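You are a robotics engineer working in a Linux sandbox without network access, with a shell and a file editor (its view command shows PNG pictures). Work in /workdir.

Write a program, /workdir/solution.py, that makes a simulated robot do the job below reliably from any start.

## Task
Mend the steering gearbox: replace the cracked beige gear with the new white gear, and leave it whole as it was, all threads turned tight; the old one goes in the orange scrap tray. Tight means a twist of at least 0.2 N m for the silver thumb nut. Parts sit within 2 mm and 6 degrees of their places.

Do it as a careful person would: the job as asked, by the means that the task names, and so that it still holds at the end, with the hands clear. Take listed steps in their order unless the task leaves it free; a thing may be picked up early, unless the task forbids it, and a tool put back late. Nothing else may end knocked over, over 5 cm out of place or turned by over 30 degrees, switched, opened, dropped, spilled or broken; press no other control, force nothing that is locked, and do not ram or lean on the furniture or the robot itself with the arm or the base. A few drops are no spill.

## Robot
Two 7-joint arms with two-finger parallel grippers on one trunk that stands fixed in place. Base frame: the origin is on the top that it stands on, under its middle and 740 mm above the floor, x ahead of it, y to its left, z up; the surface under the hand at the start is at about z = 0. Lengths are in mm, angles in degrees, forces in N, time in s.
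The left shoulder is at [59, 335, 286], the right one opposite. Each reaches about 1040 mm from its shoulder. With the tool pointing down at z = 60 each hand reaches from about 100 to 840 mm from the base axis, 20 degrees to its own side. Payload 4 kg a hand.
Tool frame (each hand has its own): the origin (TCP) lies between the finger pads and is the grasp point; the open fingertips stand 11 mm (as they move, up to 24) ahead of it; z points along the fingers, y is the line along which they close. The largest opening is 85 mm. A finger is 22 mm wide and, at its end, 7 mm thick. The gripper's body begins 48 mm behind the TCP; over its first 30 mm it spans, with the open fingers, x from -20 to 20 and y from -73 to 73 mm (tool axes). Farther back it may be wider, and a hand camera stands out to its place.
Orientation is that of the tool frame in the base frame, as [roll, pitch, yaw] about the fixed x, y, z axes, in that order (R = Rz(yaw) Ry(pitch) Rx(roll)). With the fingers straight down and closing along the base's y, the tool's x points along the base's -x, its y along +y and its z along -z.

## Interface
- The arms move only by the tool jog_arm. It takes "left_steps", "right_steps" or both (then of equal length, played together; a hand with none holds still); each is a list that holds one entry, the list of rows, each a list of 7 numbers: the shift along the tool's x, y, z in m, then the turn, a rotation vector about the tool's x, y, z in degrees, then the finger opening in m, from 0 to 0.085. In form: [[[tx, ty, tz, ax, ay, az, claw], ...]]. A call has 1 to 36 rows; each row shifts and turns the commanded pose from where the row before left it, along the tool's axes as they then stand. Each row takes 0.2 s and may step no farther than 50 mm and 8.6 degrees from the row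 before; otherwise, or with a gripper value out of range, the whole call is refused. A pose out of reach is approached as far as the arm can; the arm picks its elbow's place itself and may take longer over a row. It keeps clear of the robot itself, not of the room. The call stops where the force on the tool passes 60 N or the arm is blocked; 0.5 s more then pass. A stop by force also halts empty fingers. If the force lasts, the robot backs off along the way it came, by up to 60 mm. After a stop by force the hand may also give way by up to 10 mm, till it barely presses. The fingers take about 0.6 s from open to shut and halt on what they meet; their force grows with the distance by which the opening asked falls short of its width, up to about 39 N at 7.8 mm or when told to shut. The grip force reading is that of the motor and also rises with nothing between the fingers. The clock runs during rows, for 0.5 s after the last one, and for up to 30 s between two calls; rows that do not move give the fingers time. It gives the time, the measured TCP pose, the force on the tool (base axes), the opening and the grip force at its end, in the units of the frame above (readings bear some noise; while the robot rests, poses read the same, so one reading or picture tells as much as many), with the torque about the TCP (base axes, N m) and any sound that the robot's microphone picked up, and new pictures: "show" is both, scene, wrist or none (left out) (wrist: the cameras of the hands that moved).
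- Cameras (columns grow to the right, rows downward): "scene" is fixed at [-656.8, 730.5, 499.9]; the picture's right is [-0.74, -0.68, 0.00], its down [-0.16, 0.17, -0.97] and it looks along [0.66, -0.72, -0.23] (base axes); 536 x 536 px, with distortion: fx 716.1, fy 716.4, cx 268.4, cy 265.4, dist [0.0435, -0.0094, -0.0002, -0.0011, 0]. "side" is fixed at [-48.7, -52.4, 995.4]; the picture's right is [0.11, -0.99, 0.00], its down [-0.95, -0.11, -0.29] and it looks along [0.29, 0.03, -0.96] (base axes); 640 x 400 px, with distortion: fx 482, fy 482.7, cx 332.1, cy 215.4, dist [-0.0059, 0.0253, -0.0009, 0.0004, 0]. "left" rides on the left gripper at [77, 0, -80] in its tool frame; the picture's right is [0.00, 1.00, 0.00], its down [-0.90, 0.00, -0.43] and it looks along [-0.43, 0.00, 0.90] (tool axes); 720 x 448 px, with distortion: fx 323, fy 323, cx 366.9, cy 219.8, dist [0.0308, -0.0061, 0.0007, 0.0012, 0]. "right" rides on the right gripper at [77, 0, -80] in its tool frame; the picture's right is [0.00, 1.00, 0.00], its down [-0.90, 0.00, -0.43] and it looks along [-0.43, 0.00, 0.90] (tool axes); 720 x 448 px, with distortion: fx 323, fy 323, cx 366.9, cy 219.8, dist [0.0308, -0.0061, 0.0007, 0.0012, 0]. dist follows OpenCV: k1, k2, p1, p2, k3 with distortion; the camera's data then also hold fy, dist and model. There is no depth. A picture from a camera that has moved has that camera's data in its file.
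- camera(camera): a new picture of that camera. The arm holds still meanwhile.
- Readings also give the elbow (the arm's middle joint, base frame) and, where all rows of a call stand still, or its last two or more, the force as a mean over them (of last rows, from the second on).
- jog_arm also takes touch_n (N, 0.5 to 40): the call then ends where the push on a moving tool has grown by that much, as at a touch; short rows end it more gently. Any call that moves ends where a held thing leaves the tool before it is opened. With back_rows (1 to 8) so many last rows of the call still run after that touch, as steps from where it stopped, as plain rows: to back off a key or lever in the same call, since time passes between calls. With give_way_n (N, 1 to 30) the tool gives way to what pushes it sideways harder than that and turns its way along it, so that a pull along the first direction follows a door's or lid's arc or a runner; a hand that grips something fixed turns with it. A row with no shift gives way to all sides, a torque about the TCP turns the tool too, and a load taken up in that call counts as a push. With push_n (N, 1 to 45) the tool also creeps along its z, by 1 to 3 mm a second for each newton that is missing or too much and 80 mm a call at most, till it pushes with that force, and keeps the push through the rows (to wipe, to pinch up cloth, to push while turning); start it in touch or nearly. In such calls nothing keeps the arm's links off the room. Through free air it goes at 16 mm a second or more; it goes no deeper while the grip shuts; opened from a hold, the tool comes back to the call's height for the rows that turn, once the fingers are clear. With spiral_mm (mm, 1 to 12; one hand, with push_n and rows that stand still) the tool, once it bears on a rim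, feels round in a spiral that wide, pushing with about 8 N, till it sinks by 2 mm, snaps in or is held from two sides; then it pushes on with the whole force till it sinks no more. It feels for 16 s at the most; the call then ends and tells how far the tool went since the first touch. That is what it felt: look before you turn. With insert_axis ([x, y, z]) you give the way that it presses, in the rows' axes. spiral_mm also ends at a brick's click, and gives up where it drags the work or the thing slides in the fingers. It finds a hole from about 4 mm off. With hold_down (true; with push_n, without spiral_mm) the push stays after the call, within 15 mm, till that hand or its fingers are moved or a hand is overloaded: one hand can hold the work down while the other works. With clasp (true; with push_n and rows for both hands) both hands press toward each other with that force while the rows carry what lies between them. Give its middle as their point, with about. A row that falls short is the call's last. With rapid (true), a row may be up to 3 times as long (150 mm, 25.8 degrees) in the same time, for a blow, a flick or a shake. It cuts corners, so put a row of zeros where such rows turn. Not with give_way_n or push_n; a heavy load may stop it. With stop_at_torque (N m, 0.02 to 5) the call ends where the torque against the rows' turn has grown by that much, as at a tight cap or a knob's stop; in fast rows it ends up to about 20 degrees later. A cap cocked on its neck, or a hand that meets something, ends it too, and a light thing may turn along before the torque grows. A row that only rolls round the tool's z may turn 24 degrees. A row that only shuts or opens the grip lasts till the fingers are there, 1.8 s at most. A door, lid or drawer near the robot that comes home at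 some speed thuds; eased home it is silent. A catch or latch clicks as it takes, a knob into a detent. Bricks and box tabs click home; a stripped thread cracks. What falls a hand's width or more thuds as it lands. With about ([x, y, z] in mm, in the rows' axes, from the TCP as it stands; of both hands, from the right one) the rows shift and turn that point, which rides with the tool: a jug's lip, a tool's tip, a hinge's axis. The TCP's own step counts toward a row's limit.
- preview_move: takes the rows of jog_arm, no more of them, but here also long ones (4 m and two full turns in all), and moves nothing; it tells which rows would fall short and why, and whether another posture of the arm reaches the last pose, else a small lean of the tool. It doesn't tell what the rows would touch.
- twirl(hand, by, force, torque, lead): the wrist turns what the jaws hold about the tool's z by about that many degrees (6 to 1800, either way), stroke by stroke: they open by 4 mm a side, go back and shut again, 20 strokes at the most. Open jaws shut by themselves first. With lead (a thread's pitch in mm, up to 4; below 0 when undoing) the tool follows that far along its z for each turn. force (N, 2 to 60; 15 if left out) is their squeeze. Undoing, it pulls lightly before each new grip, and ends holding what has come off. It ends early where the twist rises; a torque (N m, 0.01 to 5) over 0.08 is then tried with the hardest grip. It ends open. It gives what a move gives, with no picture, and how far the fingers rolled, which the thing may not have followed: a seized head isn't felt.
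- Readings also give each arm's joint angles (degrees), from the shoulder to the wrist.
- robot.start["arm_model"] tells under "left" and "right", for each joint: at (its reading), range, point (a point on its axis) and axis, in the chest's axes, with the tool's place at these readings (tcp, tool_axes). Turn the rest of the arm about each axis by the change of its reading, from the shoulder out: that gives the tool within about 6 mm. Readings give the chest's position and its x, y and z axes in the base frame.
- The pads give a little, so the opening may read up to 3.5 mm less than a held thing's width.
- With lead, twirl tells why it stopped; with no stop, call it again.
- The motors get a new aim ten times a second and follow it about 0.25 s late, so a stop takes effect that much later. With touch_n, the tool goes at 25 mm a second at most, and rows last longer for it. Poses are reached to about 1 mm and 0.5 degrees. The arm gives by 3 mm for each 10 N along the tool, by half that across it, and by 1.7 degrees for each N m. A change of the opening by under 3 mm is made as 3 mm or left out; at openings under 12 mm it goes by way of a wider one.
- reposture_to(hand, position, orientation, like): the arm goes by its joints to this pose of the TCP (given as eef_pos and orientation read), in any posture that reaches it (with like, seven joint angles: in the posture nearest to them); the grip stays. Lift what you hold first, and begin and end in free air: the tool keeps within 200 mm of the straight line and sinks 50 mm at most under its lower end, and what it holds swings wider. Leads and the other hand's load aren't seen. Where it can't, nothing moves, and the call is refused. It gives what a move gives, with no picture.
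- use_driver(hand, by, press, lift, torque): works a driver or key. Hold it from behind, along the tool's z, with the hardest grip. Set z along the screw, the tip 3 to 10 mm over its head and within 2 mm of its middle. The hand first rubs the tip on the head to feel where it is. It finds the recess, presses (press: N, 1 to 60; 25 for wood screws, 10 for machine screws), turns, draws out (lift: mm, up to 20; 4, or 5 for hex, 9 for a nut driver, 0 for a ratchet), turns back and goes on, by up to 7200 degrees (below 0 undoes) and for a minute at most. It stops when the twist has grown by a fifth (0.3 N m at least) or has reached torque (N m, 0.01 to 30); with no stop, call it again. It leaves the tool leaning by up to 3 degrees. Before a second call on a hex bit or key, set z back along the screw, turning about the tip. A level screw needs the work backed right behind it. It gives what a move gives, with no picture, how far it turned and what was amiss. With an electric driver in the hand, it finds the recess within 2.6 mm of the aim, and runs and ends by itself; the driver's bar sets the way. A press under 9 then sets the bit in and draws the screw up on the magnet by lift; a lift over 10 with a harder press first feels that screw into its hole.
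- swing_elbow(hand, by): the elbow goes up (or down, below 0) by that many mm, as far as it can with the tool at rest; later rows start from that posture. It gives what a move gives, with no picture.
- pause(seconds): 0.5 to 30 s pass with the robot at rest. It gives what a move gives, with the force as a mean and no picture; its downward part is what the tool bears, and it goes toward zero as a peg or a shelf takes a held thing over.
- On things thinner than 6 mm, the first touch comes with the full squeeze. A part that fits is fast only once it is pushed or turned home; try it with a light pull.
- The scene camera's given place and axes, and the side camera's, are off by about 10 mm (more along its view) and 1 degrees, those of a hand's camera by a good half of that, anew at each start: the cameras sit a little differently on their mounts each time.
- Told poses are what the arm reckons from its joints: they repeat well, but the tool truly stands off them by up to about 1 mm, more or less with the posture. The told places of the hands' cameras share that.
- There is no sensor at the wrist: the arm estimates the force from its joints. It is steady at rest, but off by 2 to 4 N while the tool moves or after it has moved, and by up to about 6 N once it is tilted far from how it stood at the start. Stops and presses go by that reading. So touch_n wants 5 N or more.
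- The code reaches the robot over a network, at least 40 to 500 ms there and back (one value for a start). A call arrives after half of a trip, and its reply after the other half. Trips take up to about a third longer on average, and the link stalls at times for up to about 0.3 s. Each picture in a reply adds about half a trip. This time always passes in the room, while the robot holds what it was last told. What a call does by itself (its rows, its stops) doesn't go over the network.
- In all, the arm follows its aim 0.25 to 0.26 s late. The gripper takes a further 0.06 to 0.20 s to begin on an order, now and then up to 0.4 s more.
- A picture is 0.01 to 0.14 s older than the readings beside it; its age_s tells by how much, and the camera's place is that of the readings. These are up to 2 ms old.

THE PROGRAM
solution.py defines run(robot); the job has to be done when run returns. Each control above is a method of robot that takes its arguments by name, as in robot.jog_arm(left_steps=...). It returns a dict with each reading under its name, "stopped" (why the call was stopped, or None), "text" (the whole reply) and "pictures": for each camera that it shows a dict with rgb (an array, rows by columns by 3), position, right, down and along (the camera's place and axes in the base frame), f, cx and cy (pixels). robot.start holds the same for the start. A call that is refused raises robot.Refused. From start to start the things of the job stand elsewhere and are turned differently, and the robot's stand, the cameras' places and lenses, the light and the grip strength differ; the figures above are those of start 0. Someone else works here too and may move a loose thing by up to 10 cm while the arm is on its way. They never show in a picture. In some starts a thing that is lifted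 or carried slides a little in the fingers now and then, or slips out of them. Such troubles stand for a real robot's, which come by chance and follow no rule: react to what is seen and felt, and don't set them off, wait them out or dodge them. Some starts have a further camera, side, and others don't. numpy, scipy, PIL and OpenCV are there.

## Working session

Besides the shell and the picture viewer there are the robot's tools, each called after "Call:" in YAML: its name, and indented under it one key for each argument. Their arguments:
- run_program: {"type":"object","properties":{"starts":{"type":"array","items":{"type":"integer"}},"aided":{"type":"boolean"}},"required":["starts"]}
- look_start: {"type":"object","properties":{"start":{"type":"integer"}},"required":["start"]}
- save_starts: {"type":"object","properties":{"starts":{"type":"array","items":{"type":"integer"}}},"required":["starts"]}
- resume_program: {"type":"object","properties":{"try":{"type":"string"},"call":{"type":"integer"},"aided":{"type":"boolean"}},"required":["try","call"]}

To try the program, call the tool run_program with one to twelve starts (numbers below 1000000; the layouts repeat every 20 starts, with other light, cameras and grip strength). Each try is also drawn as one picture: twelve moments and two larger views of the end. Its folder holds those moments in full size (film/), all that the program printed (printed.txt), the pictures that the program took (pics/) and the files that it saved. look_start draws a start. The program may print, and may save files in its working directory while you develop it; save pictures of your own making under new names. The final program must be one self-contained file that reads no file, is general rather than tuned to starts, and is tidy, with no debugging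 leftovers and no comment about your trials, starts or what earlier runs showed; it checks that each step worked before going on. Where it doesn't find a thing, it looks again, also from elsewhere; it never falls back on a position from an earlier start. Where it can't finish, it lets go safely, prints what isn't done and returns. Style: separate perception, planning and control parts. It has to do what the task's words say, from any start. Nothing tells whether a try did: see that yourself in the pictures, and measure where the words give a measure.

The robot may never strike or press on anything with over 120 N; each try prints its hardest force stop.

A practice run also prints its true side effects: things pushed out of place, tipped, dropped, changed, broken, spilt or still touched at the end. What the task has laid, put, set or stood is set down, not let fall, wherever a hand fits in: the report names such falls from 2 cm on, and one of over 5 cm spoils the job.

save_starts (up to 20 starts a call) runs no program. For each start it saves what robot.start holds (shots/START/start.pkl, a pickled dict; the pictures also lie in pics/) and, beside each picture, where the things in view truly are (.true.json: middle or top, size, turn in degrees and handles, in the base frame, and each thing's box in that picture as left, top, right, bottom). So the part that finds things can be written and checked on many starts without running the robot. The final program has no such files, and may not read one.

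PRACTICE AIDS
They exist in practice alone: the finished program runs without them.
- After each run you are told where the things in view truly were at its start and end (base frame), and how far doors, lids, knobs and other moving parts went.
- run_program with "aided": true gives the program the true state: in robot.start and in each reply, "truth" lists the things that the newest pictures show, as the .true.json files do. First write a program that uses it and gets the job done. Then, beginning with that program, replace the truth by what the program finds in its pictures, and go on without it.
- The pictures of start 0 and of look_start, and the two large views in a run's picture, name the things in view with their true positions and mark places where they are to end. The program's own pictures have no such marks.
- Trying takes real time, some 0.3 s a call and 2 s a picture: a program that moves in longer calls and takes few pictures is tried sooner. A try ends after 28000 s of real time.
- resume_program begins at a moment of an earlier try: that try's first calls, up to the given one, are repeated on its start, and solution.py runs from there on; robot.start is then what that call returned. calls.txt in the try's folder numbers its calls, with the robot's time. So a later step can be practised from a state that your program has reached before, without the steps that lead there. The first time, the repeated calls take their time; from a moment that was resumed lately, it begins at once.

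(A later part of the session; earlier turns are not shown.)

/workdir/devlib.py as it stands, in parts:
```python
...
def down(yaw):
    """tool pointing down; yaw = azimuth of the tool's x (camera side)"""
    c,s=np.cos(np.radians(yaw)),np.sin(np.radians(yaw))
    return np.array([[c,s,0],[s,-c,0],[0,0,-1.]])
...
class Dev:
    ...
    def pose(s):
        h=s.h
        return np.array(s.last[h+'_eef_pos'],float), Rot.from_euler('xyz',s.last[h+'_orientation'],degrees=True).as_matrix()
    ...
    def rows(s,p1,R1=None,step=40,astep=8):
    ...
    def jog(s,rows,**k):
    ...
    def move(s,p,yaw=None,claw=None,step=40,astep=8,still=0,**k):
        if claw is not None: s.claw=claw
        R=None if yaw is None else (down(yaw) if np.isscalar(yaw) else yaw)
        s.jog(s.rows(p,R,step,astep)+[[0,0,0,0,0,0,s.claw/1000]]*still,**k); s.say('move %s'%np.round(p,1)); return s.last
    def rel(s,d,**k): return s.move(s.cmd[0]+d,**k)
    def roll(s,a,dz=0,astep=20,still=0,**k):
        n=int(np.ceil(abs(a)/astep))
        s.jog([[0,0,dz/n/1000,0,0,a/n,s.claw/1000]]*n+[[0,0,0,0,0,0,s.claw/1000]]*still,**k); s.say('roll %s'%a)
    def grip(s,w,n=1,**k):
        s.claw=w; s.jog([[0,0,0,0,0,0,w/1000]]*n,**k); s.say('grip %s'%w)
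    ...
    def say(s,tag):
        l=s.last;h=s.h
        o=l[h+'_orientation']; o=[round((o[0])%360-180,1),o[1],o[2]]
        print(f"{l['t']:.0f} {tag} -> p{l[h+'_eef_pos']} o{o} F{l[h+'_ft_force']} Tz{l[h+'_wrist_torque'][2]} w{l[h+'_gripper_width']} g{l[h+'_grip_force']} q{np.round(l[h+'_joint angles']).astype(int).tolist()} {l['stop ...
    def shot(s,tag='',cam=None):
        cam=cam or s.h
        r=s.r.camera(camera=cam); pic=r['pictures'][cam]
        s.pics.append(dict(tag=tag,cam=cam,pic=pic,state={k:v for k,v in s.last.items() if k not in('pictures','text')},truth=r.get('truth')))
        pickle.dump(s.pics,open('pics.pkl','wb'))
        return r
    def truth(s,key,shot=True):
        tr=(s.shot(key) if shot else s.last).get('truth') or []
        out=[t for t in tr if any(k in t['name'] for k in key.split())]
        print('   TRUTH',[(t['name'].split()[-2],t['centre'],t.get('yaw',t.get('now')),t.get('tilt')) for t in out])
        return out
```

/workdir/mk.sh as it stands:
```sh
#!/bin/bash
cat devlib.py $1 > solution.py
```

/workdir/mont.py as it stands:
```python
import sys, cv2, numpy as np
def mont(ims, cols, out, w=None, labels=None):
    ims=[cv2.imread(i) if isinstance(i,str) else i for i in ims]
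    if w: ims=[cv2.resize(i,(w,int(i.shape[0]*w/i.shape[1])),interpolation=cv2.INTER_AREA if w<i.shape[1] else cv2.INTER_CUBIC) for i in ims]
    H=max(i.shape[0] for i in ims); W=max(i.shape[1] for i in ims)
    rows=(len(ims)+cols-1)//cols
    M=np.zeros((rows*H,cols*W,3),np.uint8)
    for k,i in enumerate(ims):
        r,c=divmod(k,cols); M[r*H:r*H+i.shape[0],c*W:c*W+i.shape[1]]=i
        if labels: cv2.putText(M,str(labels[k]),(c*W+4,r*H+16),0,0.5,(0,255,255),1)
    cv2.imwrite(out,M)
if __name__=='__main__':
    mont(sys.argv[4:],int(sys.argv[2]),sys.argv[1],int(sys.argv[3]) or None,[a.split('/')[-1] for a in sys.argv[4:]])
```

View /workdir/v/a.png

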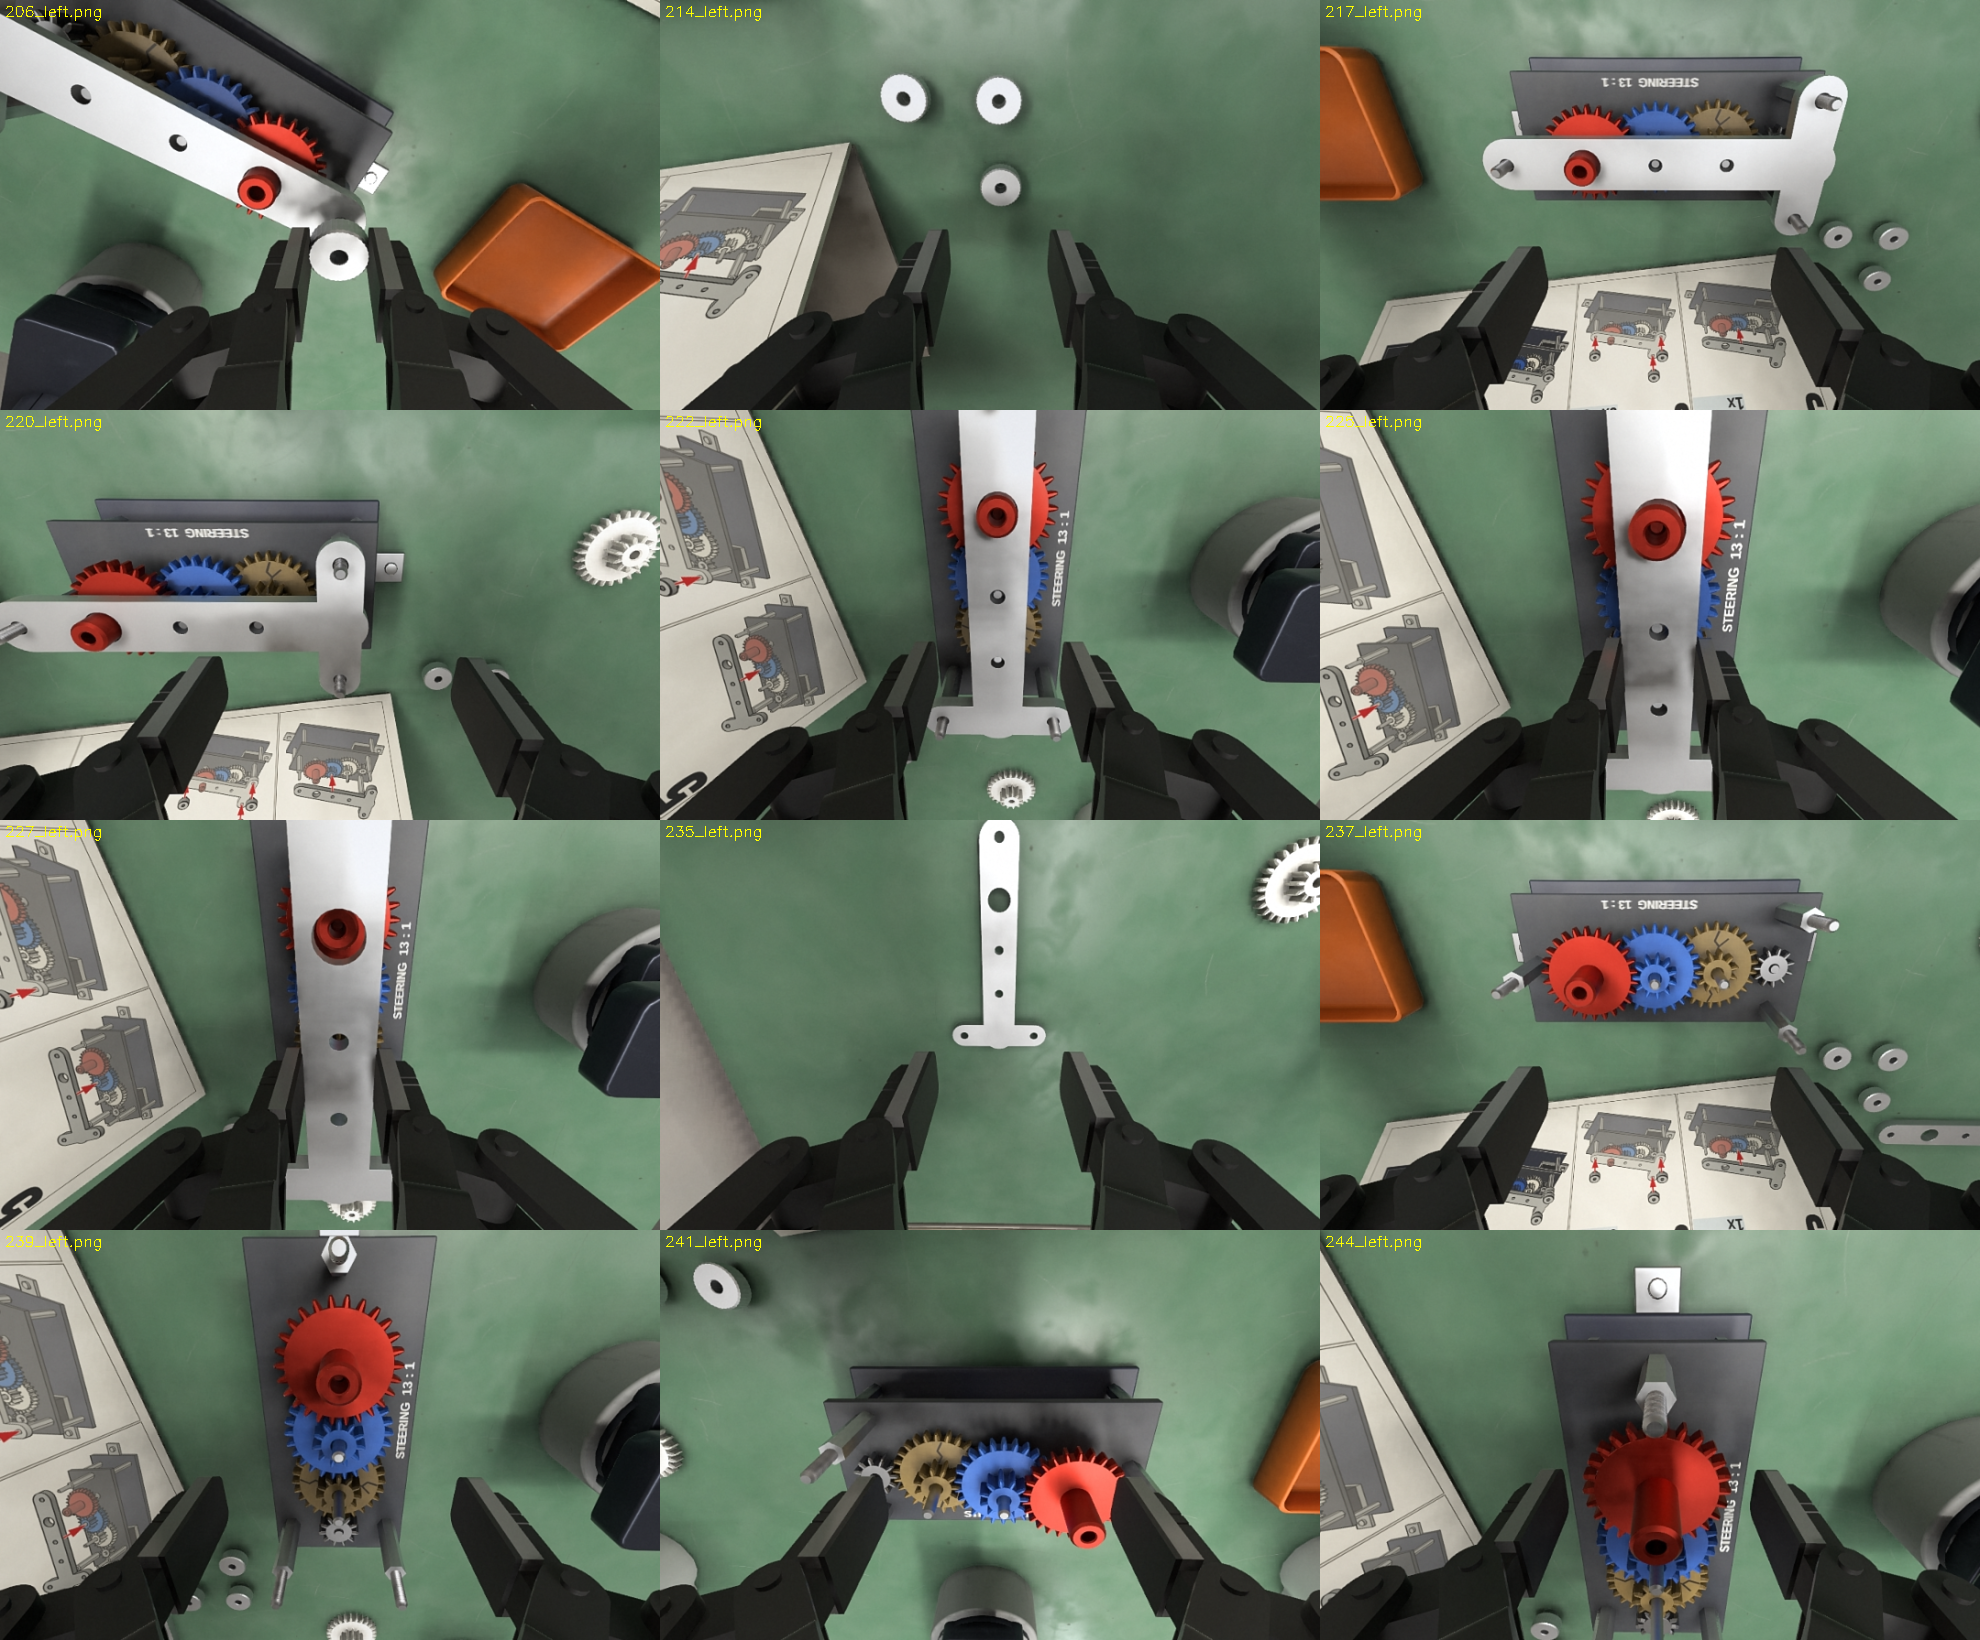

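```bash
cd /workdir; cat > vis0.py <<'E'
import numpy as np, cv2, pickle
from scipy.spatial.transform import Rotation as Rot
from scipy.optimize import least_squares
class View:
    def __init__(s,pic,corr=np.zeros(6)):
        s.rgb=pic['rgb']; s.pic=pic
        A=np.array([pic['right'],pic['down'],pic['along']],float).T
        U,_,V=np.linalg.svd(A); s.R0=U@V; s.p0=np.array(pic['position'],float); s.set(corr)
    def set(s,c):
        s.p=s.p0+s.R0@c[:3]; s.R=s.R0@Rot.from_rotvec(c[3:6],degrees=True).as_matrix()
        s.fs=1+(c[6] if len(c)>6 else 0); return s
    def project(s,P):
        q=(np.asarray(P,float)-s.p)@s.R; x=q[...,0]/q[...,2]; y=q[...,1]/q[...,2]
        k1,k2,p1,p2,k3=s.pic['dist']; r=x*x+y*y; g=1+r*(k1+r*(k2+r*k3))
        return np.stack([s.fs*s.pic['f']*(x*g+2*p1*x*y+p2*(r+2*x*x))+s.pic['cx'], s.fs*s.pic['fy']*(y*g+p1*(r+2*y*y)+2*p2*x*y)+s.pic['cy']],-1)
    def ortho(s,c,z,half,res):
        hx,hy=(half,half) if np.isscalar(half) else half
        X,Y=np.meshgrid(c[0]+np.arange(-hx,hx+1e-6,res),c[1]+np.arange(-hy,hy+1e-6,res),indexing='ij')
        uv=s.project(np.stack([X,Y,np.full_like(X,z)],-1)).astype(np.float32)
        return cv2.remap(s.rgb,uv[...,0],uv[...,1],cv2.INTER_CUBIC)
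def circ(v,c,z,radii,search=6,res=0.2):
    half=search+max(radii)+2
    im=cv2.GaussianBlur(v.ortho(c,z,half,res).astype(np.float32),(0,0),1.2)
    gx=cv2.Sobel(im,cv2.CV_32F,0,1); gy=cv2.Sobel(im,cv2.CV_32F,1,0)
    a=(gx*gx-gy*gy).sum(2); b=(2*gx*gy).sum(2); m=np.sqrt(a*a+b*b)+1e-6
    w=np.sqrt(m); w=w/(w+60)
    a*=w/m; b*=w/m
    n=int((max(radii)+1.5)/res); X,Y=np.meshgrid(np.arange(-n,n+1)*res,np.arange(-n,n+1)*res,indexing='ij'); r=np.hypot(X,Y); t=np.arctan2(Y,X)
    K=sum(np.exp(-(r-q)**2/0.08)/np.exp(-(r-q)**2/0.08).sum() for q in radii)/len(radii)
    S=cv2.matchTemplate(a,(K*np.cos(2*t)).astype(np.float32),cv2.TM_CCORR)+cv2.matchTemplate(b,(K*np.sin(2*t)).astype(np.float32),cv2.TM_CCORR)
    i,j=np.unravel_index(S.argmax(),S.shape); o=np.array([i,j],float)
    if 0<i<S.shape[0]-1 and 0<j<S.shape[1]-1:
        o+=[(S[i-1,j]-S[i+1,j])/2/(S[i-1,j]+S[i+1,j]-2*S[i,j]),(S[i,j-1]-S[i,j+1])/2/(S[i,j-1]+S[i,j+1]-2*S[i,j])]
    return np.array(c[:2])+(o+n)*res-half, S.max()
E
cat > g1.py <<'E'
from vis0 import *
from mont import mont
P=pickle.load(open('runs/002_start0/pics.pkl','rb'))[:6]
pts=np.array([[168,62,116],[232,62,116],[200,-94,116],[200,-54,110],[200,-16.5,100],[200,21,100.]])
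rad=[(12.2,3.4),(12.2,3.4),(12.2,3.4),(7.5,3.3),(3.3,),(3.3,)]
c=np.zeros(6)
for it in range(3):
    obs=[]
    for k,p in enumerate(P):
        v=View(p['pic'],c)
        for i in range(6):
            xy,s=circ(v,pts[i],pts[i,2],rad[i],8 if it==0 else 2)
            if s>0.3: obs.append((k,i,v.project([*xy,pts[i,2]])))
    V=[View(p['pic']) for p in P]
    def res(x):
        Q=x[6:].reshape(6,3)
        return np.concatenate([V[k].set(x[:6]).project(Q[i])-uv for k,i,uv in obs]+[[10*(Q[:3,2].mean()-116)]])
    r=least_squares(res,np.r_[c,pts.ravel()],loss='soft_l1',f_scale=0.5); c=r.x[:6]; pts=r.x[6:].reshape(6,3)
    print(len(obs),c.round(2),np.median(abs(r.fun)).round(2),abs(r.fun).max().round(2))
print(pts.round(2))
for i in range(6):
    v=View(P[2]['pic'],c); v2=View(P[4]['pic'],c)
    for vv in (v,v2):
        sc=[(circ(vv,pts[i],pts[i,2],(q,),0.6)[1].round(2),q) for q in np.arange(2,14,0.1).round(1)]
        print(i,[(float(sc[k][1]),float(sc[k][0])) for k in range(1,len(sc)-1) if sc[k][0]>0.3 and sc[k][0]>=sc[k-1][0] and sc[k][0]>sc[k+1][0]])
np.save('c0.npy',c)
Q=pickle.load(open('runs/004_start0/pics.pkl','rb'))
ims=[View(Q[12]['pic'],c).ortho((400,315),8,(45,110),0.125),View(Q[13]['pic'],c).ortho((200,-15),76,(45,110),0.125)]
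mont([i[...,::-1] for i in ims],1,'v/a.png')
E
python3 g1.py
```

```text
34 [ 0.48  4.54  3.38 -0.65 -0.53  0.13] 0.22 2.36
34 [ 0.45  4.38  3.39 -0.71 -0.51  0.13] 0.24 2.26
34 [ 0.47  4.39  3.4  -0.71 -0.52  0.13] 0.25 2.31
[[168.27  62.2  115.41]
 [232.41  61.96 116.12]
 [199.64 -93.98 116.47]
 [199.83 -54.21 109.82]
 [200.03 -16.67 100.21]
 [200.08  20.63 100.37]]
0 [(3.6, 0.800000011920929), (11.8, 0.7400000095367432), (12.3, 0.6499999761581421)]
0 [(3.7, 0.8500000238418579), (11.7, 0.7799999713897705)]
1 [(3.4, 0.7400000095367432), (11.9, 0.38999998569488525)]
1 [(2.6, 0.3700000047683716), (3.4, 0.6499999761581421), (11.6, 0.3799999952316284), (12.4, 0.46000000834465027), (12.8, 0.36000001430511475)]
2 [(2.3, 0.3700000047683716), (3.5, 0.800000011920929), (11.7, 0.7099999785423279), (12.3, 0.6800000071525574)]
2 [(3.3, 0.8299999833106995), (11.9, 0.5899999737739563), (12.6, 0.699999988079071)]
3 [(3.4, 0.7099999785423279), (5.2, 0.41999998688697815), (5.4, 0.4300000071525574), (5.6, 0.41999998688697815), (5.8, 0.4099999964237213), (6.1, 0.41999998688697815), (7.1, 0.6700000166893005), (8.0, 0.6399999856948853), (8.7, 0.46000000834465027), (8.9, 0.44999998807907104), (9.1, 0.4399999976158142), (9.4, 0.41999998688697815), (9.7, 0.41999998688697815), (10.1, 0.4099999964237213), (10.4, 0.3700000047683716), (10.7, 0.36000001430511475), (11.1, 0.3100000023841858)]
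3 [(3.1, 0.7300000190734863), (3.3, 0.7200000286102295), (5.4, 0.47999998927116394), (5.6, 0.47999998927116394), (5.8, 0.4699999988079071), (7.0, 0.6499999761581421), (8.1, 0.6299999952316284)]
4 [(2.3, 0.6700000166893005), (3.7, 0.8500000238418579)]
4 [(3.7, 0.7799999713897705)]
5 [(2.2, 0.6700000166893005), (3.7, 0.8600000143051147)]
5 [(3.7, 0.7900000214576721)]
```

View /workdir/v/a.png

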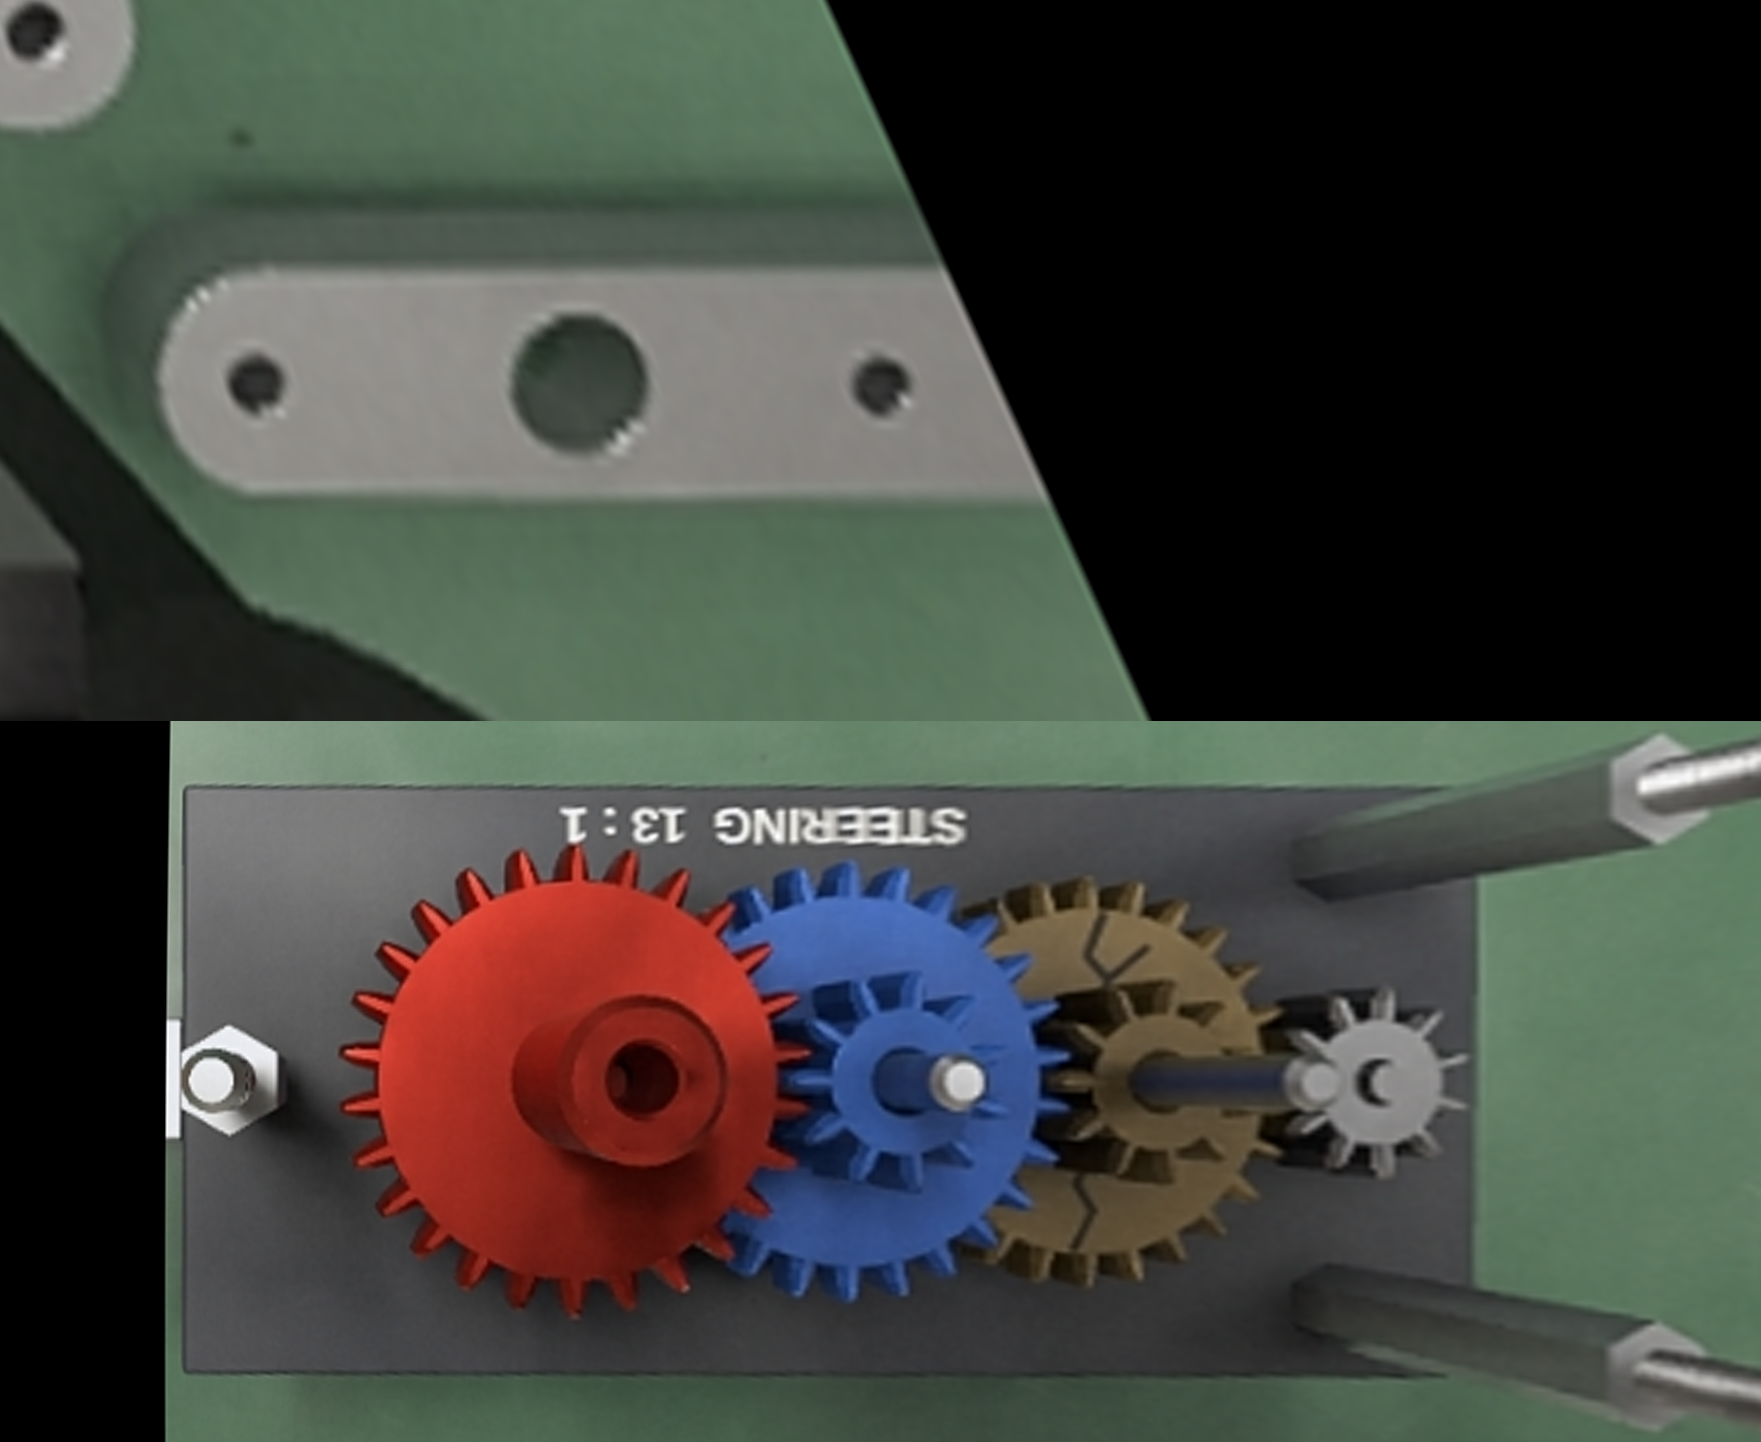

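```bash
cd /workdir; cat >> devlib.py <<'E'
    def fine(s,p,yaw=None,tol=0.3,n=5):
        p=np.array(p,float); errs=[]
        R=None if yaw is None else down(yaw)
        s.jog(s.rows(p,R))
        for i in range(n):
            e=p-s.pose()[0]; errs.append(np.round(e[:2],1).tolist())
            if np.hypot(*e[:2])<tol: break
            e[2]=0; s.jog(s.rows(s.cmd[0]+e*0.8))
        print('   fine',p,errs, np.round(s.cmd[0]-p,1))
E
cat > e4.py <<'E'
def run(robot):
    d=Dev(robot)
    def park(xy,z,yaw,w):
        d.move([*d.cmd[0][:2],175]); d.move([*xy,175],yaw); d.move([*xy,z+6]); d.move([*xy,z-5],step=3,touch_n=6); d.grip(w); d.move([*xy,90]); d.shot('parked'); d.move([*xy,175])
    def fetch(xy,z,yaw,w):
        d.move([*d.cmd[0][:2],175]); d.move([*xy,175],yaw,claw=w); d.fine([*xy,z]); d.grip(0); d.move([*xy,175]); d.shot('held')
    def insert(xy,ztop,z,yaw,key,step=3):
        d.fine([*xy,ztop],yaw); d.rel([0,0,z-2-ztop],step=step,touch_n=8); d.truth(key)
    R,B,G=np.array([200,-54.]),np.array([200,-16.7]),np.array([200,20.65])
    d.move([*R,130],270,claw=30); d.fine([*R,117]); d.grip(0); d.shot('red')
    d.rel([0,0,32],step=6); d.truth('red blue')
    insert(R+[0,1.0],146,117,270,'red blue'); d.move([*d.cmd[0][:2],149],step=6)
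    park((330,480),41,270,30)
    d.move([*B,175],278.2,claw=38); d.move([*B,130]); d.shot('blue'); d.fine([*B,99.5]); d.grip(0); d.shot('blue held')
    d.rel([0,0,42],step=6); d.truth('blue beige')
    park((400,480),33.5,278.2,38)
    d.move([*G,175],278.2,claw=38); d.move([*G,130]); d.shot('beige'); d.fine([*G,89.5]); d.grip(0); d.shot('beige held')
    d.rel([0,0,52],step=6); d.truth('beige pinion')
    d.move([200,-30,150]); d.shot('empty'); d.move([*G,142])
    for off,yaw in (((0,0),278.2+6.9),((1.0,0),278.2),((0,1.6),278.2)):
        print('TEST',off,yaw)
        insert(G+off,138,89.5,yaw,'beige pinion')
        if d.pose()[0][2]>120:
            d.jog([[0,0,0,0,0,0,0]]*2,push_n=8,spiral_mm=3); d.say('spiral'); d.truth('beige')
        elif d.pose()[0][2]>92:
            d.jog([[0,0,0,0,0,2,0]]*4,push_n=6); d.say('turn'); d.truth('beige pinion')
        d.move([*d.cmd[0][:2],142],step=6)
    insert(G,138,89.5,278.2,'beige pinion'); d.grip(38)
    fetch((400,480),33.5,278.2,38); d.move([*B,175]); insert(B,138,99.5,278.2,'blue beige'); d.grip(38)
    fetch((330,480),41,270,30); d.move([*R,175]); insert(R,146,117,270,'red blue'); d.grip(30)
    fetch((400,330),24.5,270,44); d.move([200,0,175]); insert((200,0),146,116.5,270,'bridge red'); d.grip(44)
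    fetch((300,200),31,180,38); d.move([232,62,175],300); d.fine([232,62,150]); d.rel([0,0,-20],step=2,touch_n=6); d.truth('nut')
    for k in range(3):
        d.jog([[0,0,0,0,0,20,0]]*7,push_n=6); d.say('pushturn'); d.truth('nut')
        d.grip(36); d.roll(-140); d.grip(0)
E
./mk.sh e4.py
```

```text
(no output)
```

Call:
resume_program:
  try: "004_start0"
  call: 205
  aided: true

```text
start 0: the program ran to its end; ended at 602 s after 173 calls; force stops 0; side effects: sg nut1 is still touched; picture: runs/005_start0/film.png
truly, at the start (base frame, mm): new white gear middle [186.0, 266.0, 10.0], turned 3.0 degrees; blue middle gear middle [200.0, -17.0, 76.0], turned -90.0 degrees; red output gear middle [200.0, -54.0, 93.0], turned -90.0 degrees; silver bridge plate middle [200.0, -15.0, 96.0], turned -90.0 degrees; silver thumb nut middle [168.0, 62.0, 108.0], turned -90.0 degrees; silver thumb nut middle [232.0, 62.0, 108.0], turned -90.0 degrees; silver thumb nut middle [200.0, -94.0, 108.0], turned -90.0 degrees; cracked beige gear middle [200.0, 21.0, 66.0], turned -90.0 degrees; scrap top [200.0, -290.0, 4.0], turned -90.0 degrees; gearbox leaflet middle [451.0, -83.0, 133.0], turned -82.0 degrees; motor pinion middle [200.0, 58.0, 61.0], turned to 0.0 degrees (shut 0.0, open 360.0); orange scrap tray middle [200.0, -290.0, 15.0], turned -90.0 degrees
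truly, at the end (base frame, mm): new white gear middle [186.0, 266.0, 10.0], turned 3.0 degrees; blue middle gear middle [200.0, -17.0, 76.0], turned -90.0 degrees; red output gear middle [200.0, -54.0, 93.0], turned -90.0 degrees; silver bridge plate middle [201.0, -15.0, 96.0], turned -90.0 degrees; silver thumb nut middle [299.0, 150.0, 8.0], turned -56.0 degrees; silver thumb nut middle [232.0, 62.0, 113.0], turned 3.0 degrees; silver thumb nut middle [350.0, 201.0, 8.0], turned -57.0 degrees; cracked beige gear middle [200.0, 21.0, 66.0], turned -90.0 degrees; scrap top [200.0, -290.0, 4.0], turned -90.0 degrees; motor pinion middle [200.0, 58.0, 61.0], turned to -0.3 degrees (shut 0.0, open 360.0); gearbox leaflet middle [451.0, -83.0, 133.0], turned -82.0 degrees; orange scrap tray middle [200.0, -290.0, 15.0], turned -90.0 degrees
truly, parts that move: motor pinion turns from 0 (shut) to 360 (open) degrees: 0 at the start, -0.7 to 0 on the way, -0.3 at the end
8.8 q[-32,46,-98,126,49,71,90]  
567 move [232  62 175] -> p[232.0,61.8,175.0] o[-0.1,0.0,-60.0] F[-0.3,-0.1,0.1] Tz-0.02 w24.5 g38.7 q[13,21,-55,119,22,51,-21]  
   fine [232.  62. 150.] [[0.1, -0.6], [-0.2, 0.5], [-0.2, 0.4], [-0.2, 0.4], [0.6, -0.6]] [0.1 0.1 0. ]
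574 move [232.1  62.1 130. ] -> p[232.3,61.5,136.6] o[0.0,0.0,-60.0] F[0.6,0.1,1.4] Tz0.08 w24.5 g39.2 q[19,25,-50,123,28,44,-27] stopped in row 9 (left hand): the force on the tool changed by as much as was asked; the commanded pose now lies on the row's line,as far along as the tool got 
   TRUTH [('thumb', [299.0, 150.0, 8.0], -56.0, 0), ('thumb', [232.0, 62.0, 114.0], 63.0, 0), ('thumb', [350.0, 201.0, 8.0], -57.0, 0)]
578 pushturn -> p[231.8,61.9,136.2] o[0.0,0.0,160.2] F[-0.9,2.0,7.7] Tz0.0 w24.5 g38.8 q[5,47,-84,123,54,64,83]  
   TRUTH [('thumb', [299.0, 150.0, 8.0], -56.0, 0), ('thumb', [232.0, 62.0, 114.0], -77.0, 0), ('thumb', [350.0, 201.0, 8.0], -57.0, 0)]
580 grip 36 -> p[231.9,61.9,136.1] o[0.0,0.0,160.2] F[0.3,1.0,1.7] Tz-0.03 w36.5 g0.0 q[5,47,-84,123,54,64,83]  
582 roll -140 -> p[232.6,61.8,134.6] o[-0.1,0.0,-59.7] F[0.4,0.3,-0.1] Tz-0.1 w36.5 g0.0 q[68,17,14,125,-6,39,10]  
583 grip 0 -> p[232.2,61.6,134.5] o[0.0,0.0,-59.8] F[0.0,0.1,0.1] Tz-0.13 w24.7 g39.0 q[69,17,14,125,-6,39,10]  
587 pushturn -> p[231.6,62.0,134.1] o[0.4,0.0,160.3] F[-1.1,1.0,5.7] Tz0.12 w24.7 g38.6 q[37,19,-24,124,11,39,130]  
   TRUTH [('thumb', [299.0, 150.0, 8.0], -56.0, 0), ('thumb', [232.0, 62.0, 113.0], 143.0, 0), ('thumb', [350.0, 201.0, 8.0], -57.0, 0)]
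589 grip 36 -> p[231.6,62.0,134.1] o[0.5,-0.1,160.4] F[0.9,1.1,0.4] Tz0.11 w36.5 g0.1 q[37,19,-24,124,11,39,130]  
591 roll -140 -> p[232.2,61.7,131.2] o[0.0,-0.1,-60.1] F[-1.0,-0.2,-0.1] Tz-0.1 w36.5 g0.2 q[111,35,78,126,-44,54,53]  
592 grip 0 -> p[232.0,61.5,131.3] o[0.0,-0.1,-60.0] F[-2.1,-0.4,0.5] Tz-0.11 w24.7 g39.1 q[111,35,78,126,-44,54,53]  
597 pushturn -> p[231.4,62.1,131.3] o[0.0,-0.3,160.0] F[-2.9,0.7,6.8] Tz-0.02 w24.7 g38.7 q[81,18,30,125,-14,40,159]  
   TRUTH [('thumb', [299.0, 150.0, 8.0], -56.0, 0), ('thumb', [232.0, 62.0, 113.0], 3.0, 0), ('thumb', [350.0, 201.0, 8.0], -57.0, 0)]
598 grip 36 -> p[231.4,62.1,131.2] o[0.0,-0.2,160.0] F[0.9,0.2,0.4] Tz-0.01 w36.0 g0.0 q[81,18,30,125,-14,40,159]  
601 roll -140 -> p[232.6,62.4,129.1] o[0.1,-0.1,-59.7] F[0.0,0.8,-0.4] Tz0.0 w36.0 g0.0 q[113,42,86,127,-50,61,60]  
602 grip 0 -> p[232.1,62.0,129.1] o[0.0,-0.1,-59.8] F[-2.4,-1.3,0.6] Tz-0.04 w24.7 g38.8 q[113,42,86,127,-50,61,61]
```

```bash
cd /workdir; R=$(ls -d runs/* | tail -1); echo $R; grep -v '175\.\?\] ->' $R/printed.txt | sed 's/ q\[[^]]*\]//; s/(left hand): the force on the tool changed.*//; s/\.0\([],]\)/\1/g' | cut -c1-260
```

```text
runs/005_start0
384 move [200. -54. 130.] -> p[199.8,-54.4,129.7] o[-0.1,-0.3,-89.9] F[1.1,-0.1,0] Tz-0.03 w30.0 g0.0  
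   fine [200. -54. 117.] [[0, 1.3], [-0.2, -0.5], [-0.2, -0.4], [0.5, 0.4], [0, -0.3]] [0.1 0.6 0. ]
388 grip 0 -> p[200.2,-53.8,116.7] o[-0.1,-0.3,-89.9] F[-0.8,0.4,-0.4] Tz-0.05 w16.1 g38.9  
391 move [200.1 -53.4 149. ] -> p[199.8,-54.6,148.5] o[-0.1,-0.3,-89.9] F[0.9,0.4,-1.2] Tz0.0 w16.1 g38.3  
   TRUTH [('middle', [200, -17, 76], -90, 0), ('output', [200, -54, 126], -90, 0)]
   fine [200. -53. 146.] [[0.5, 0.9], [-0.2, 0.2]] [0.4 0.7 0. ]
395 move [200.4 -52.3 115. ] -> p[200,-53.9,116] o[-0.1,-0.3,-89.9] F[-0.3,1.6,6.7] Tz0.08 w16.1 g38.9  
   TRUTH [('middle', [200, -17, 76], -90, 0), ('output', [200, -54, 93], -90, 0)]
397 move [200.4 -52.3 149. ] -> p[199.5,-53.5,148.6] o[-0.1,-0.3,-89.9] F[-0.7,0.1,-0.6] Tz0.03 w16.1 g38.7  
398 move [200.4 -52.3 175. ] -> p[199.9,-53.3,174.8] o[-0.1,-0.3,-89.9] F[0,0.8,-0.7] Tz-0.07 w16.1 g38.9  
404 move [330 480  47] -> p[330.5,478.8,45] o[-0.1,-0.3,-89.9] F[0.1,0,0.5] Tz-0.08 w16.1 g38.9  
406 move [330 480  36] -> p[330.2,478.4,40.2] o[-0.1,-0.3,-89.9] F[0,-0.1,1.4] Tz0.03 w16.1 g38.4 stopped in row 4 
407 grip 30 -> p[330.2,478.5,40.2] o[-0.1,-0.3,-89.9] F[-0.2,0.7,1] Tz0.02 w30.0 g0.1  
408 move [330 480  90] -> p[329.7,480.1,90.6] o[0,-0.3,-89.9] F[-0.1,0,-0.4] Tz-0.02 w30.0 g0.1  
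412 move [200.  -16.7 175. ] -> p[198.9,-16.6,173.6] o[0,0.2,-82.1] F[0.5,0.8,1.2] Tz0.01 w37.9 g0.0  
413 move [200.  -16.7 130. ] -> p[198.5,-15.8,128] o[-0.1,0.3,-82.1] F[0.4,-0.1,0.5] Tz0.1 w37.9 g0.1  
   fine [200.  -16.7  99.5] [[1, -0.7], [0.1, 0]] [ 0.8 -0.6  0. ]
416 grip 0 -> p[200,-16.7,98.1] o[0,0.2,-82.1] F[-0.4,0.3,0.3] Tz-0.06 w25.7 g38.4  
418 move [200.8 -17.3 141.5] -> p[200.2,-17.3,139.9] o[-0.1,0.2,-82.1] F[1,0.3,-1.1] Tz-0.13 w25.7 g38.6  
   TRUTH [('middle', [200, -17, 118], -90, 1), ('beige', [200, 21, 66], -90, 0)]
419 move [200.8 -17.3 175. ] -> p[199.7,-16.6,173.7] o[-0.1,0.1,-82] F[-0.2,0,-1.1] Tz-0.17 w25.7 g39.5  
425 move [400.  480.   39.5] -> p[400.2,479.5,38.7] o[-0.1,0.2,-82.1] F[0.2,-0.4,0] Tz-0.08 w25.7 g38.4  
427 move [400.  480.   28.5] -> p[400.2,480.4,32.4] o[0,0.2,-82] F[-0.7,-0.2,0.8] Tz0.03 w25.7 g38.6 stopped in row 4 
428 grip 38 -> p[399.6,479.8,32.5] o[0,0.2,-82] F[0.2,0.1,0.4] Tz0.07 w38.4 g0.1  
428 move [400 480  90] -> p[399.2,479.5,90.6] o[0.1,0.3,-82.1] F[-0.2,0,-0.2] Tz-0.12 w38.4 g0.1  
433 move [200.   20.6 175. ] -> p[199.8,19.8,175.9] o[0.1,0,-81.8] F[-0.4,0.4,-0.2] Tz0.02 w38.4 g0.1  
434 move [200.   20.6 130. ] -> p[199.8,19.8,130.6] o[0.1,-0.1,-81.9] F[0,-0.5,0.4] Tz0.06 w38.4 g0.1  
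   fine [200.    20.65  89.5 ] [[0.4, 0.5], [0.2, 0.4], [-0.6, -0.2], [-0.5, -0.1], [0.2, 0.6]] [-0.2  1.2  0. ]
440 grip 0 -> p[200.5,20.6,89.8] o[0.1,-0.2,-81.9] F[-1.3,0.7,0.7] Tz-0.03 w25.7 g38.8  
442 move [199.8  21.8 141.5] -> p[200.2,21.3,142.7] o[0.1,-0.2,-81.9] F[-0.4,0.3,-1.2] Tz-0.05 w25.7 g39.1  
   TRUTH [('beige', [200, 21, 119], -90, 0), ('motor', [200, 58, 61], 0, None)]
443 move [200 -30 150] -> p[199.6,-30.6,150.7] o[0.1,-0.1,-81.9] F[0.7,0.7,-0.4] Tz-0.09 w25.7 g38.9  
444 move [200.   20.6 142. ] -> p[199.7,20,143.6] o[0.2,-0.2,-81.9] F[-0.3,0,0.1] Tz-0.03 w25.7 g39.1  
TEST (0, 0) 285.09999999999997
   fine [200.    20.65 138.  ] [[-0.1, 0.5], [-0.1, 0.6], [0, 0.6], [0.1, -1.1], [0, 0.4]] [-0.1  1.   0. ]
453 move [199.9  21.6  87.5] -> p[200.2,20.6,98.2] o[0.1,-0.1,-75] F[0,0.6,0.9] Tz0.04 w25.7 g39.2 stopped in row 16 
   TRUTH [('beige', [200, 21, 75], -83, 2), ('motor', [200, 58, 61], 0, None)]
454 turn -> p[200.2,20.6,94.2] o[-0.1,-0.2,-82.6] F[0.5,0,-0.6] Tz0.04 w25.7 g38.6  
   TRUTH [('beige', [200, 21, 71], -91, 2), ('motor', [200, 58, 61], -0.7, None)]
456 move [200.2  20.6 142. ] -> p[199.8,21,143.4] o[0,-0.2,-82.5] F[-0.5,0.3,-1.2] Tz-0.05 w25.7 g38.6  
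TEST (1, 0) 278.2
   fine [201.    20.65 138.  ] [[0.3, -0.4], [-0.3, 0.5], [-0.1, 0.2]] [0.  0.2 0. ]
463 move [201.   20.8  87.5] -> p[200.4,20.7,89.7] o[0,-0.4,-82.1] F[-1.4,-1,1.1] Tz-0.01 w25.7 g38.2 stopped in row 17 
   TRUTH [('beige', [200, 21, 66], -90, 1), ('motor', [200, 58, 61], -0.7, None)]
466 move [200.4  20.7 142. ] -> p[200.9,21.5,141.6] o[0,-0.3,-82.1] F[-1.2,-0.3,-0.8] Tz-0.08 w25.7 g38.5  
TEST (0, 1.6) 278.2
   fine [200.    22.25 138.  ] [[0.1, 0.4], [-0.9, -0.6], [-0.2, 0.2], [-0.2, 0.1]] [-0.8 -0.   0. ]
470 move [199.2  22.2  87.5] -> p[199.7,22.6,130.8] o[0.1,0.4,-81.6] F[-0.5,-1,0.6] Tz0.01 w25.7 g39.0 stopped in row 4 
   TRUTH [('beige', [199, 23, 107], -90, 2), ('motor', [200, 58, 61], -0.3, None)]
476 spiral -> p[200,20.5,89.7] o[0.4,-0.3,-81.6] F[-0.4,0.6,0.9] Tz0.05 w25.7 g38.8 stopped in row 2 (left hand): it sank and bears again,or is held from two sides; the commanded pose is now the measured one 
   TRUTH [('beige', [200, 21, 66], -90, 2)]
478 move [200.   20.5 142. ] -> p[199.5,21,142.5] o[0.5,-0.3,-81.6] F[-0.7,-0.2,0.1] Tz-0.1 w25.7 g39.1  
   fine [200.    20.65 138.  ] [[0.9, -0.7], [0.1, -0.1]] [ 0.7 -0.5  0. ]
484 move [200.7  20.1  87.5] -> p[200,20.6,89.8] o[0.2,0.1,-82.1] F[-0.7,-0.2,1.6] Tz-0.03 w25.7 g39.3 stopped in row 17 
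   TRUTH [('beige', [200, 21, 66], -90, 2), ('motor', [200, 58, 61], -0.3, None)]
485 grip 38 -> p[200.1,20.6,89.8] o[0.2,0.1,-82.1] F[-0.6,-0.8,1] Tz-0.03 w38.4 g0.1  
487 move [200.   20.6 175. ] -> p[200.2,20.5,174.9] o[0.2,0,-82.1] F[-0.4,-0.7,-0.5] Tz0.01 w38.4 g0.0  
   fine [400.  480.   33.5] [[1.5, 2.1], [0.3, -0.5], [0.3, -0.4], [0.3, -0.4], [0.3, -0.4]] [2.2 0.3 0. ]
498 grip 0 -> p[400.5,479.9,32.2] o[-0.1,-0.1,-81.6] F[-0.4,-1.2,3.4] Tz0.06 w25.7 g38.7  
503 move [200.  -16.7 175. ] -> p[199.9,-17.5,175.3] o[-0.1,-0.2,-81.7] F[-0.1,0.2,0.2] Tz-0.02 w25.7 g39.1  
   fine [200.  -16.7 138. ] [[-0.1, 0.2]] [0. 0. 0.]
507 move [200.  -16.7  97.5] -> p[200,-17.2,98.1] o[-0.1,-0.2,-81.7] F[-0.4,-0.3,0.8] Tz0.07 w25.7 g38.9  
   TRUTH [('middle', [200, -17, 76], -90, 0), ('beige', [200, 21, 66], -90, 0)]
508 grip 38 -> p[200,-17.2,98.1] o[-0.1,-0.2,-81.7] F[-0.2,-0.5,0.3] Tz0.07 w38.4 g0.1  
509 move [200.  -16.7 175. ] -> p[200.4,-16.9,175.1] o[-0.1,-0.4,-81.7] F[0.7,0.3,-0.5] Tz-0.11 w38.4 g0.1  
   fine [330. 480.  41.] [[1.3, -0.1], [0.6, 0.6], [-0.2, -0.3], [-0.2, -0.2]] [1.4 0.2 0. ]
518 grip 0 -> p[330.1,480.3,38.7] o[-0.3,-0.2,-89.9] F[-0.2,1,-0.1] Tz-0.07 w16.1 g39.1  
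   fine [200. -54. 146.] [[-0.1, -0.8], [-0.9, -0.3], [0.6, -0.2], [-0.2, 0.2]] [-0.3 -1.   0. ]
528 move [199.7 -55.  115. ] -> p[200.1,-52.7,133.8] o[-0.3,0.1,-89.9] F[0.6,2.7,2.6] Tz-0.07 w16.1 g38.8 stopped in row 7 
   TRUTH [('middle', [200, -17, 76], -90, 0), ('output', [200, -54, 112], -90, 0)]
529 grip 30 -> p[200,-54,133.7] o[0,-0.3,-89.9] F[-0.4,0.2,0] Tz-0.02 w30.0 g0.0  
530 move [200.1 -52.7 175. ] -> p[200.3,-53.9,175.5] o[-0.1,-0.3,-89.8] F[-0.8,-1.1,0.1] Tz-0.15 w30.0 g0.0  
   fine [400.  330.   24.5] [[-0.1, 2.1], [-0.3, 0.5], [0.3, -0.1], [0.3, -0.2], [-0.3, 0.8]] [-0.1  2.5  0. ]
541 grip 0 -> p[399.2,330.4,24.1] o[0.4,-0.2,-90] F[-2.5,-0.7,5.5] Tz-0.01 w28.1 g38.9  
   fine [200.   0. 146.] [[0.8, 1.4], [-0.3, 0.4], [-0.2, 0.6], [0.4, -0.2], [0.4, -0.2]] [0.9 1.6 0. ]
552 move [200.9   1.6 114.5] -> p[200.5,0,116.4] o[0.2,-0.3,-90] F[-0.7,0.4,1.4] Tz-0.08 w28.1 g38.7 stopped in row 11 
   TRUTH [('output', [200, -54, 93], -90, 0), ('bridge', [201, -15, 96], -90, 0)]
554 grip 44 -> p[200.5,-0.1,116.4] o[0.2,-0.3,-90] F[-0.3,0.5,0.9] Tz0.03 w44.4 g0.1  
555 move [200.5   0.  175. ] -> p[200.6,-0.4,174.9] o[0.2,-0.4,-90] F[0.4,-0.1,0.4] Tz-0.07 w44.4 g0.0  
   fine [300. 200.  31.] [[0.9, 0.4], [-0.3, -0.2], [-0.2, -0.1]] [ 0.5  0.2 -0. ]
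562 grip 0 -> p[300.3,199.7,30.5] o[0,0,179.9] F[1,0.2,0.1] Tz-0.05 w24.5 g38.4  
   fine [232.  62. 150.] [[0.1, -0.6], [-0.2, 0.5], [-0.2, 0.4], [-0.2, 0.4], [0.6, -0.6]] [0.1 0.1 0. ]
574 move [232.1  62.1 130. ] -> p[232.3,61.5,136.6] o[0,0,-60] F[0.6,0.1,1.4] Tz0.08 w24.5 g39.2 stopped in row 9 
   TRUTH [('thumb', [299, 150, 8], -56, 0), ('thumb', [232, 62, 114], 63, 0), ('thumb', [350, 201, 8], -57, 0)]
578 pushturn -> p[231.8,61.9,136.2] o[0,0,160.2] F[-0.9,2,7.7] Tz0.0 w24.5 g38.8  
   TRUTH [('thumb', [299, 150, 8], -56, 0), ('thumb', [232, 62, 114], -77, 0), ('thumb', [350, 201, 8], -57, 0)]
580 grip 36 -> p[231.9,61.9,136.1] o[0,0,160.2] F[0.3,1,1.7] Tz-0.03 w36.5 g0.0  
582 roll -140 -> p[232.6,61.8,134.6] o[-0.1,0,-59.7] F[0.4,0.3,-0.1] Tz-0.1 w36.5 g0.0  
583 grip 0 -> p[232.2,61.6,134.5] o[0,0,-59.8] F[0,0.1,0.1] Tz-0.13 w24.7 g39.0  
587 pushturn -> p[231.6,62,134.1] o[0.4,0,160.3] F[-1.1,1,5.7] Tz0.12 w24.7 g38.6  
   TRUTH [('thumb', [299, 150, 8], -56, 0), ('thumb', [232, 62, 113], 143, 0), ('thumb', [350, 201, 8], -57, 0)]
589 grip 36 -> p[231.6,62,134.1] o[0.5,-0.1,160.4] F[0.9,1.1,0.4] Tz0.11 w36.5 g0.1  
591 roll -140 -> p[232.2,61.7,131.2] o[0,-0.1,-60.1] F[-1,-0.2,-0.1] Tz-0.1 w36.5 g0.2  
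592 grip 0 -> p[232,61.5,131.3] o[0,-0.1,-60] F[-2.1,-0.4,0.5] Tz-0.11 w24.7 g39.1  
597 pushturn -> p[231.4,62.1,131.3] o[0,-0.3,160] F[-2.9,0.7,6.8] Tz-0.02 w24.7 g38.7  
   TRUTH [('thumb', [299, 150, 8], -56, 0), ('thumb', [232, 62, 113], 3, 0), ('thumb', [350, 201, 8], -57, 0)]
598 grip 36 -> p[231.4,62.1,131.2] o[0,-0.2,160] F[0.9,0.2,0.4] Tz-0.01 w36.0 g0.0  
601 roll -140 -> p[232.6,62.4,129.1] o[0.1,-0.1,-59.7] F[0,0.8,-0.4] Tz0.0 w36.0 g0.0  
602 grip 0 -> p[232.1,62,129.1] o[0,-0.1,-59.8] F[-2.4,-1.3,0.6] Tz-0.04 w24.7 g38.8  
```

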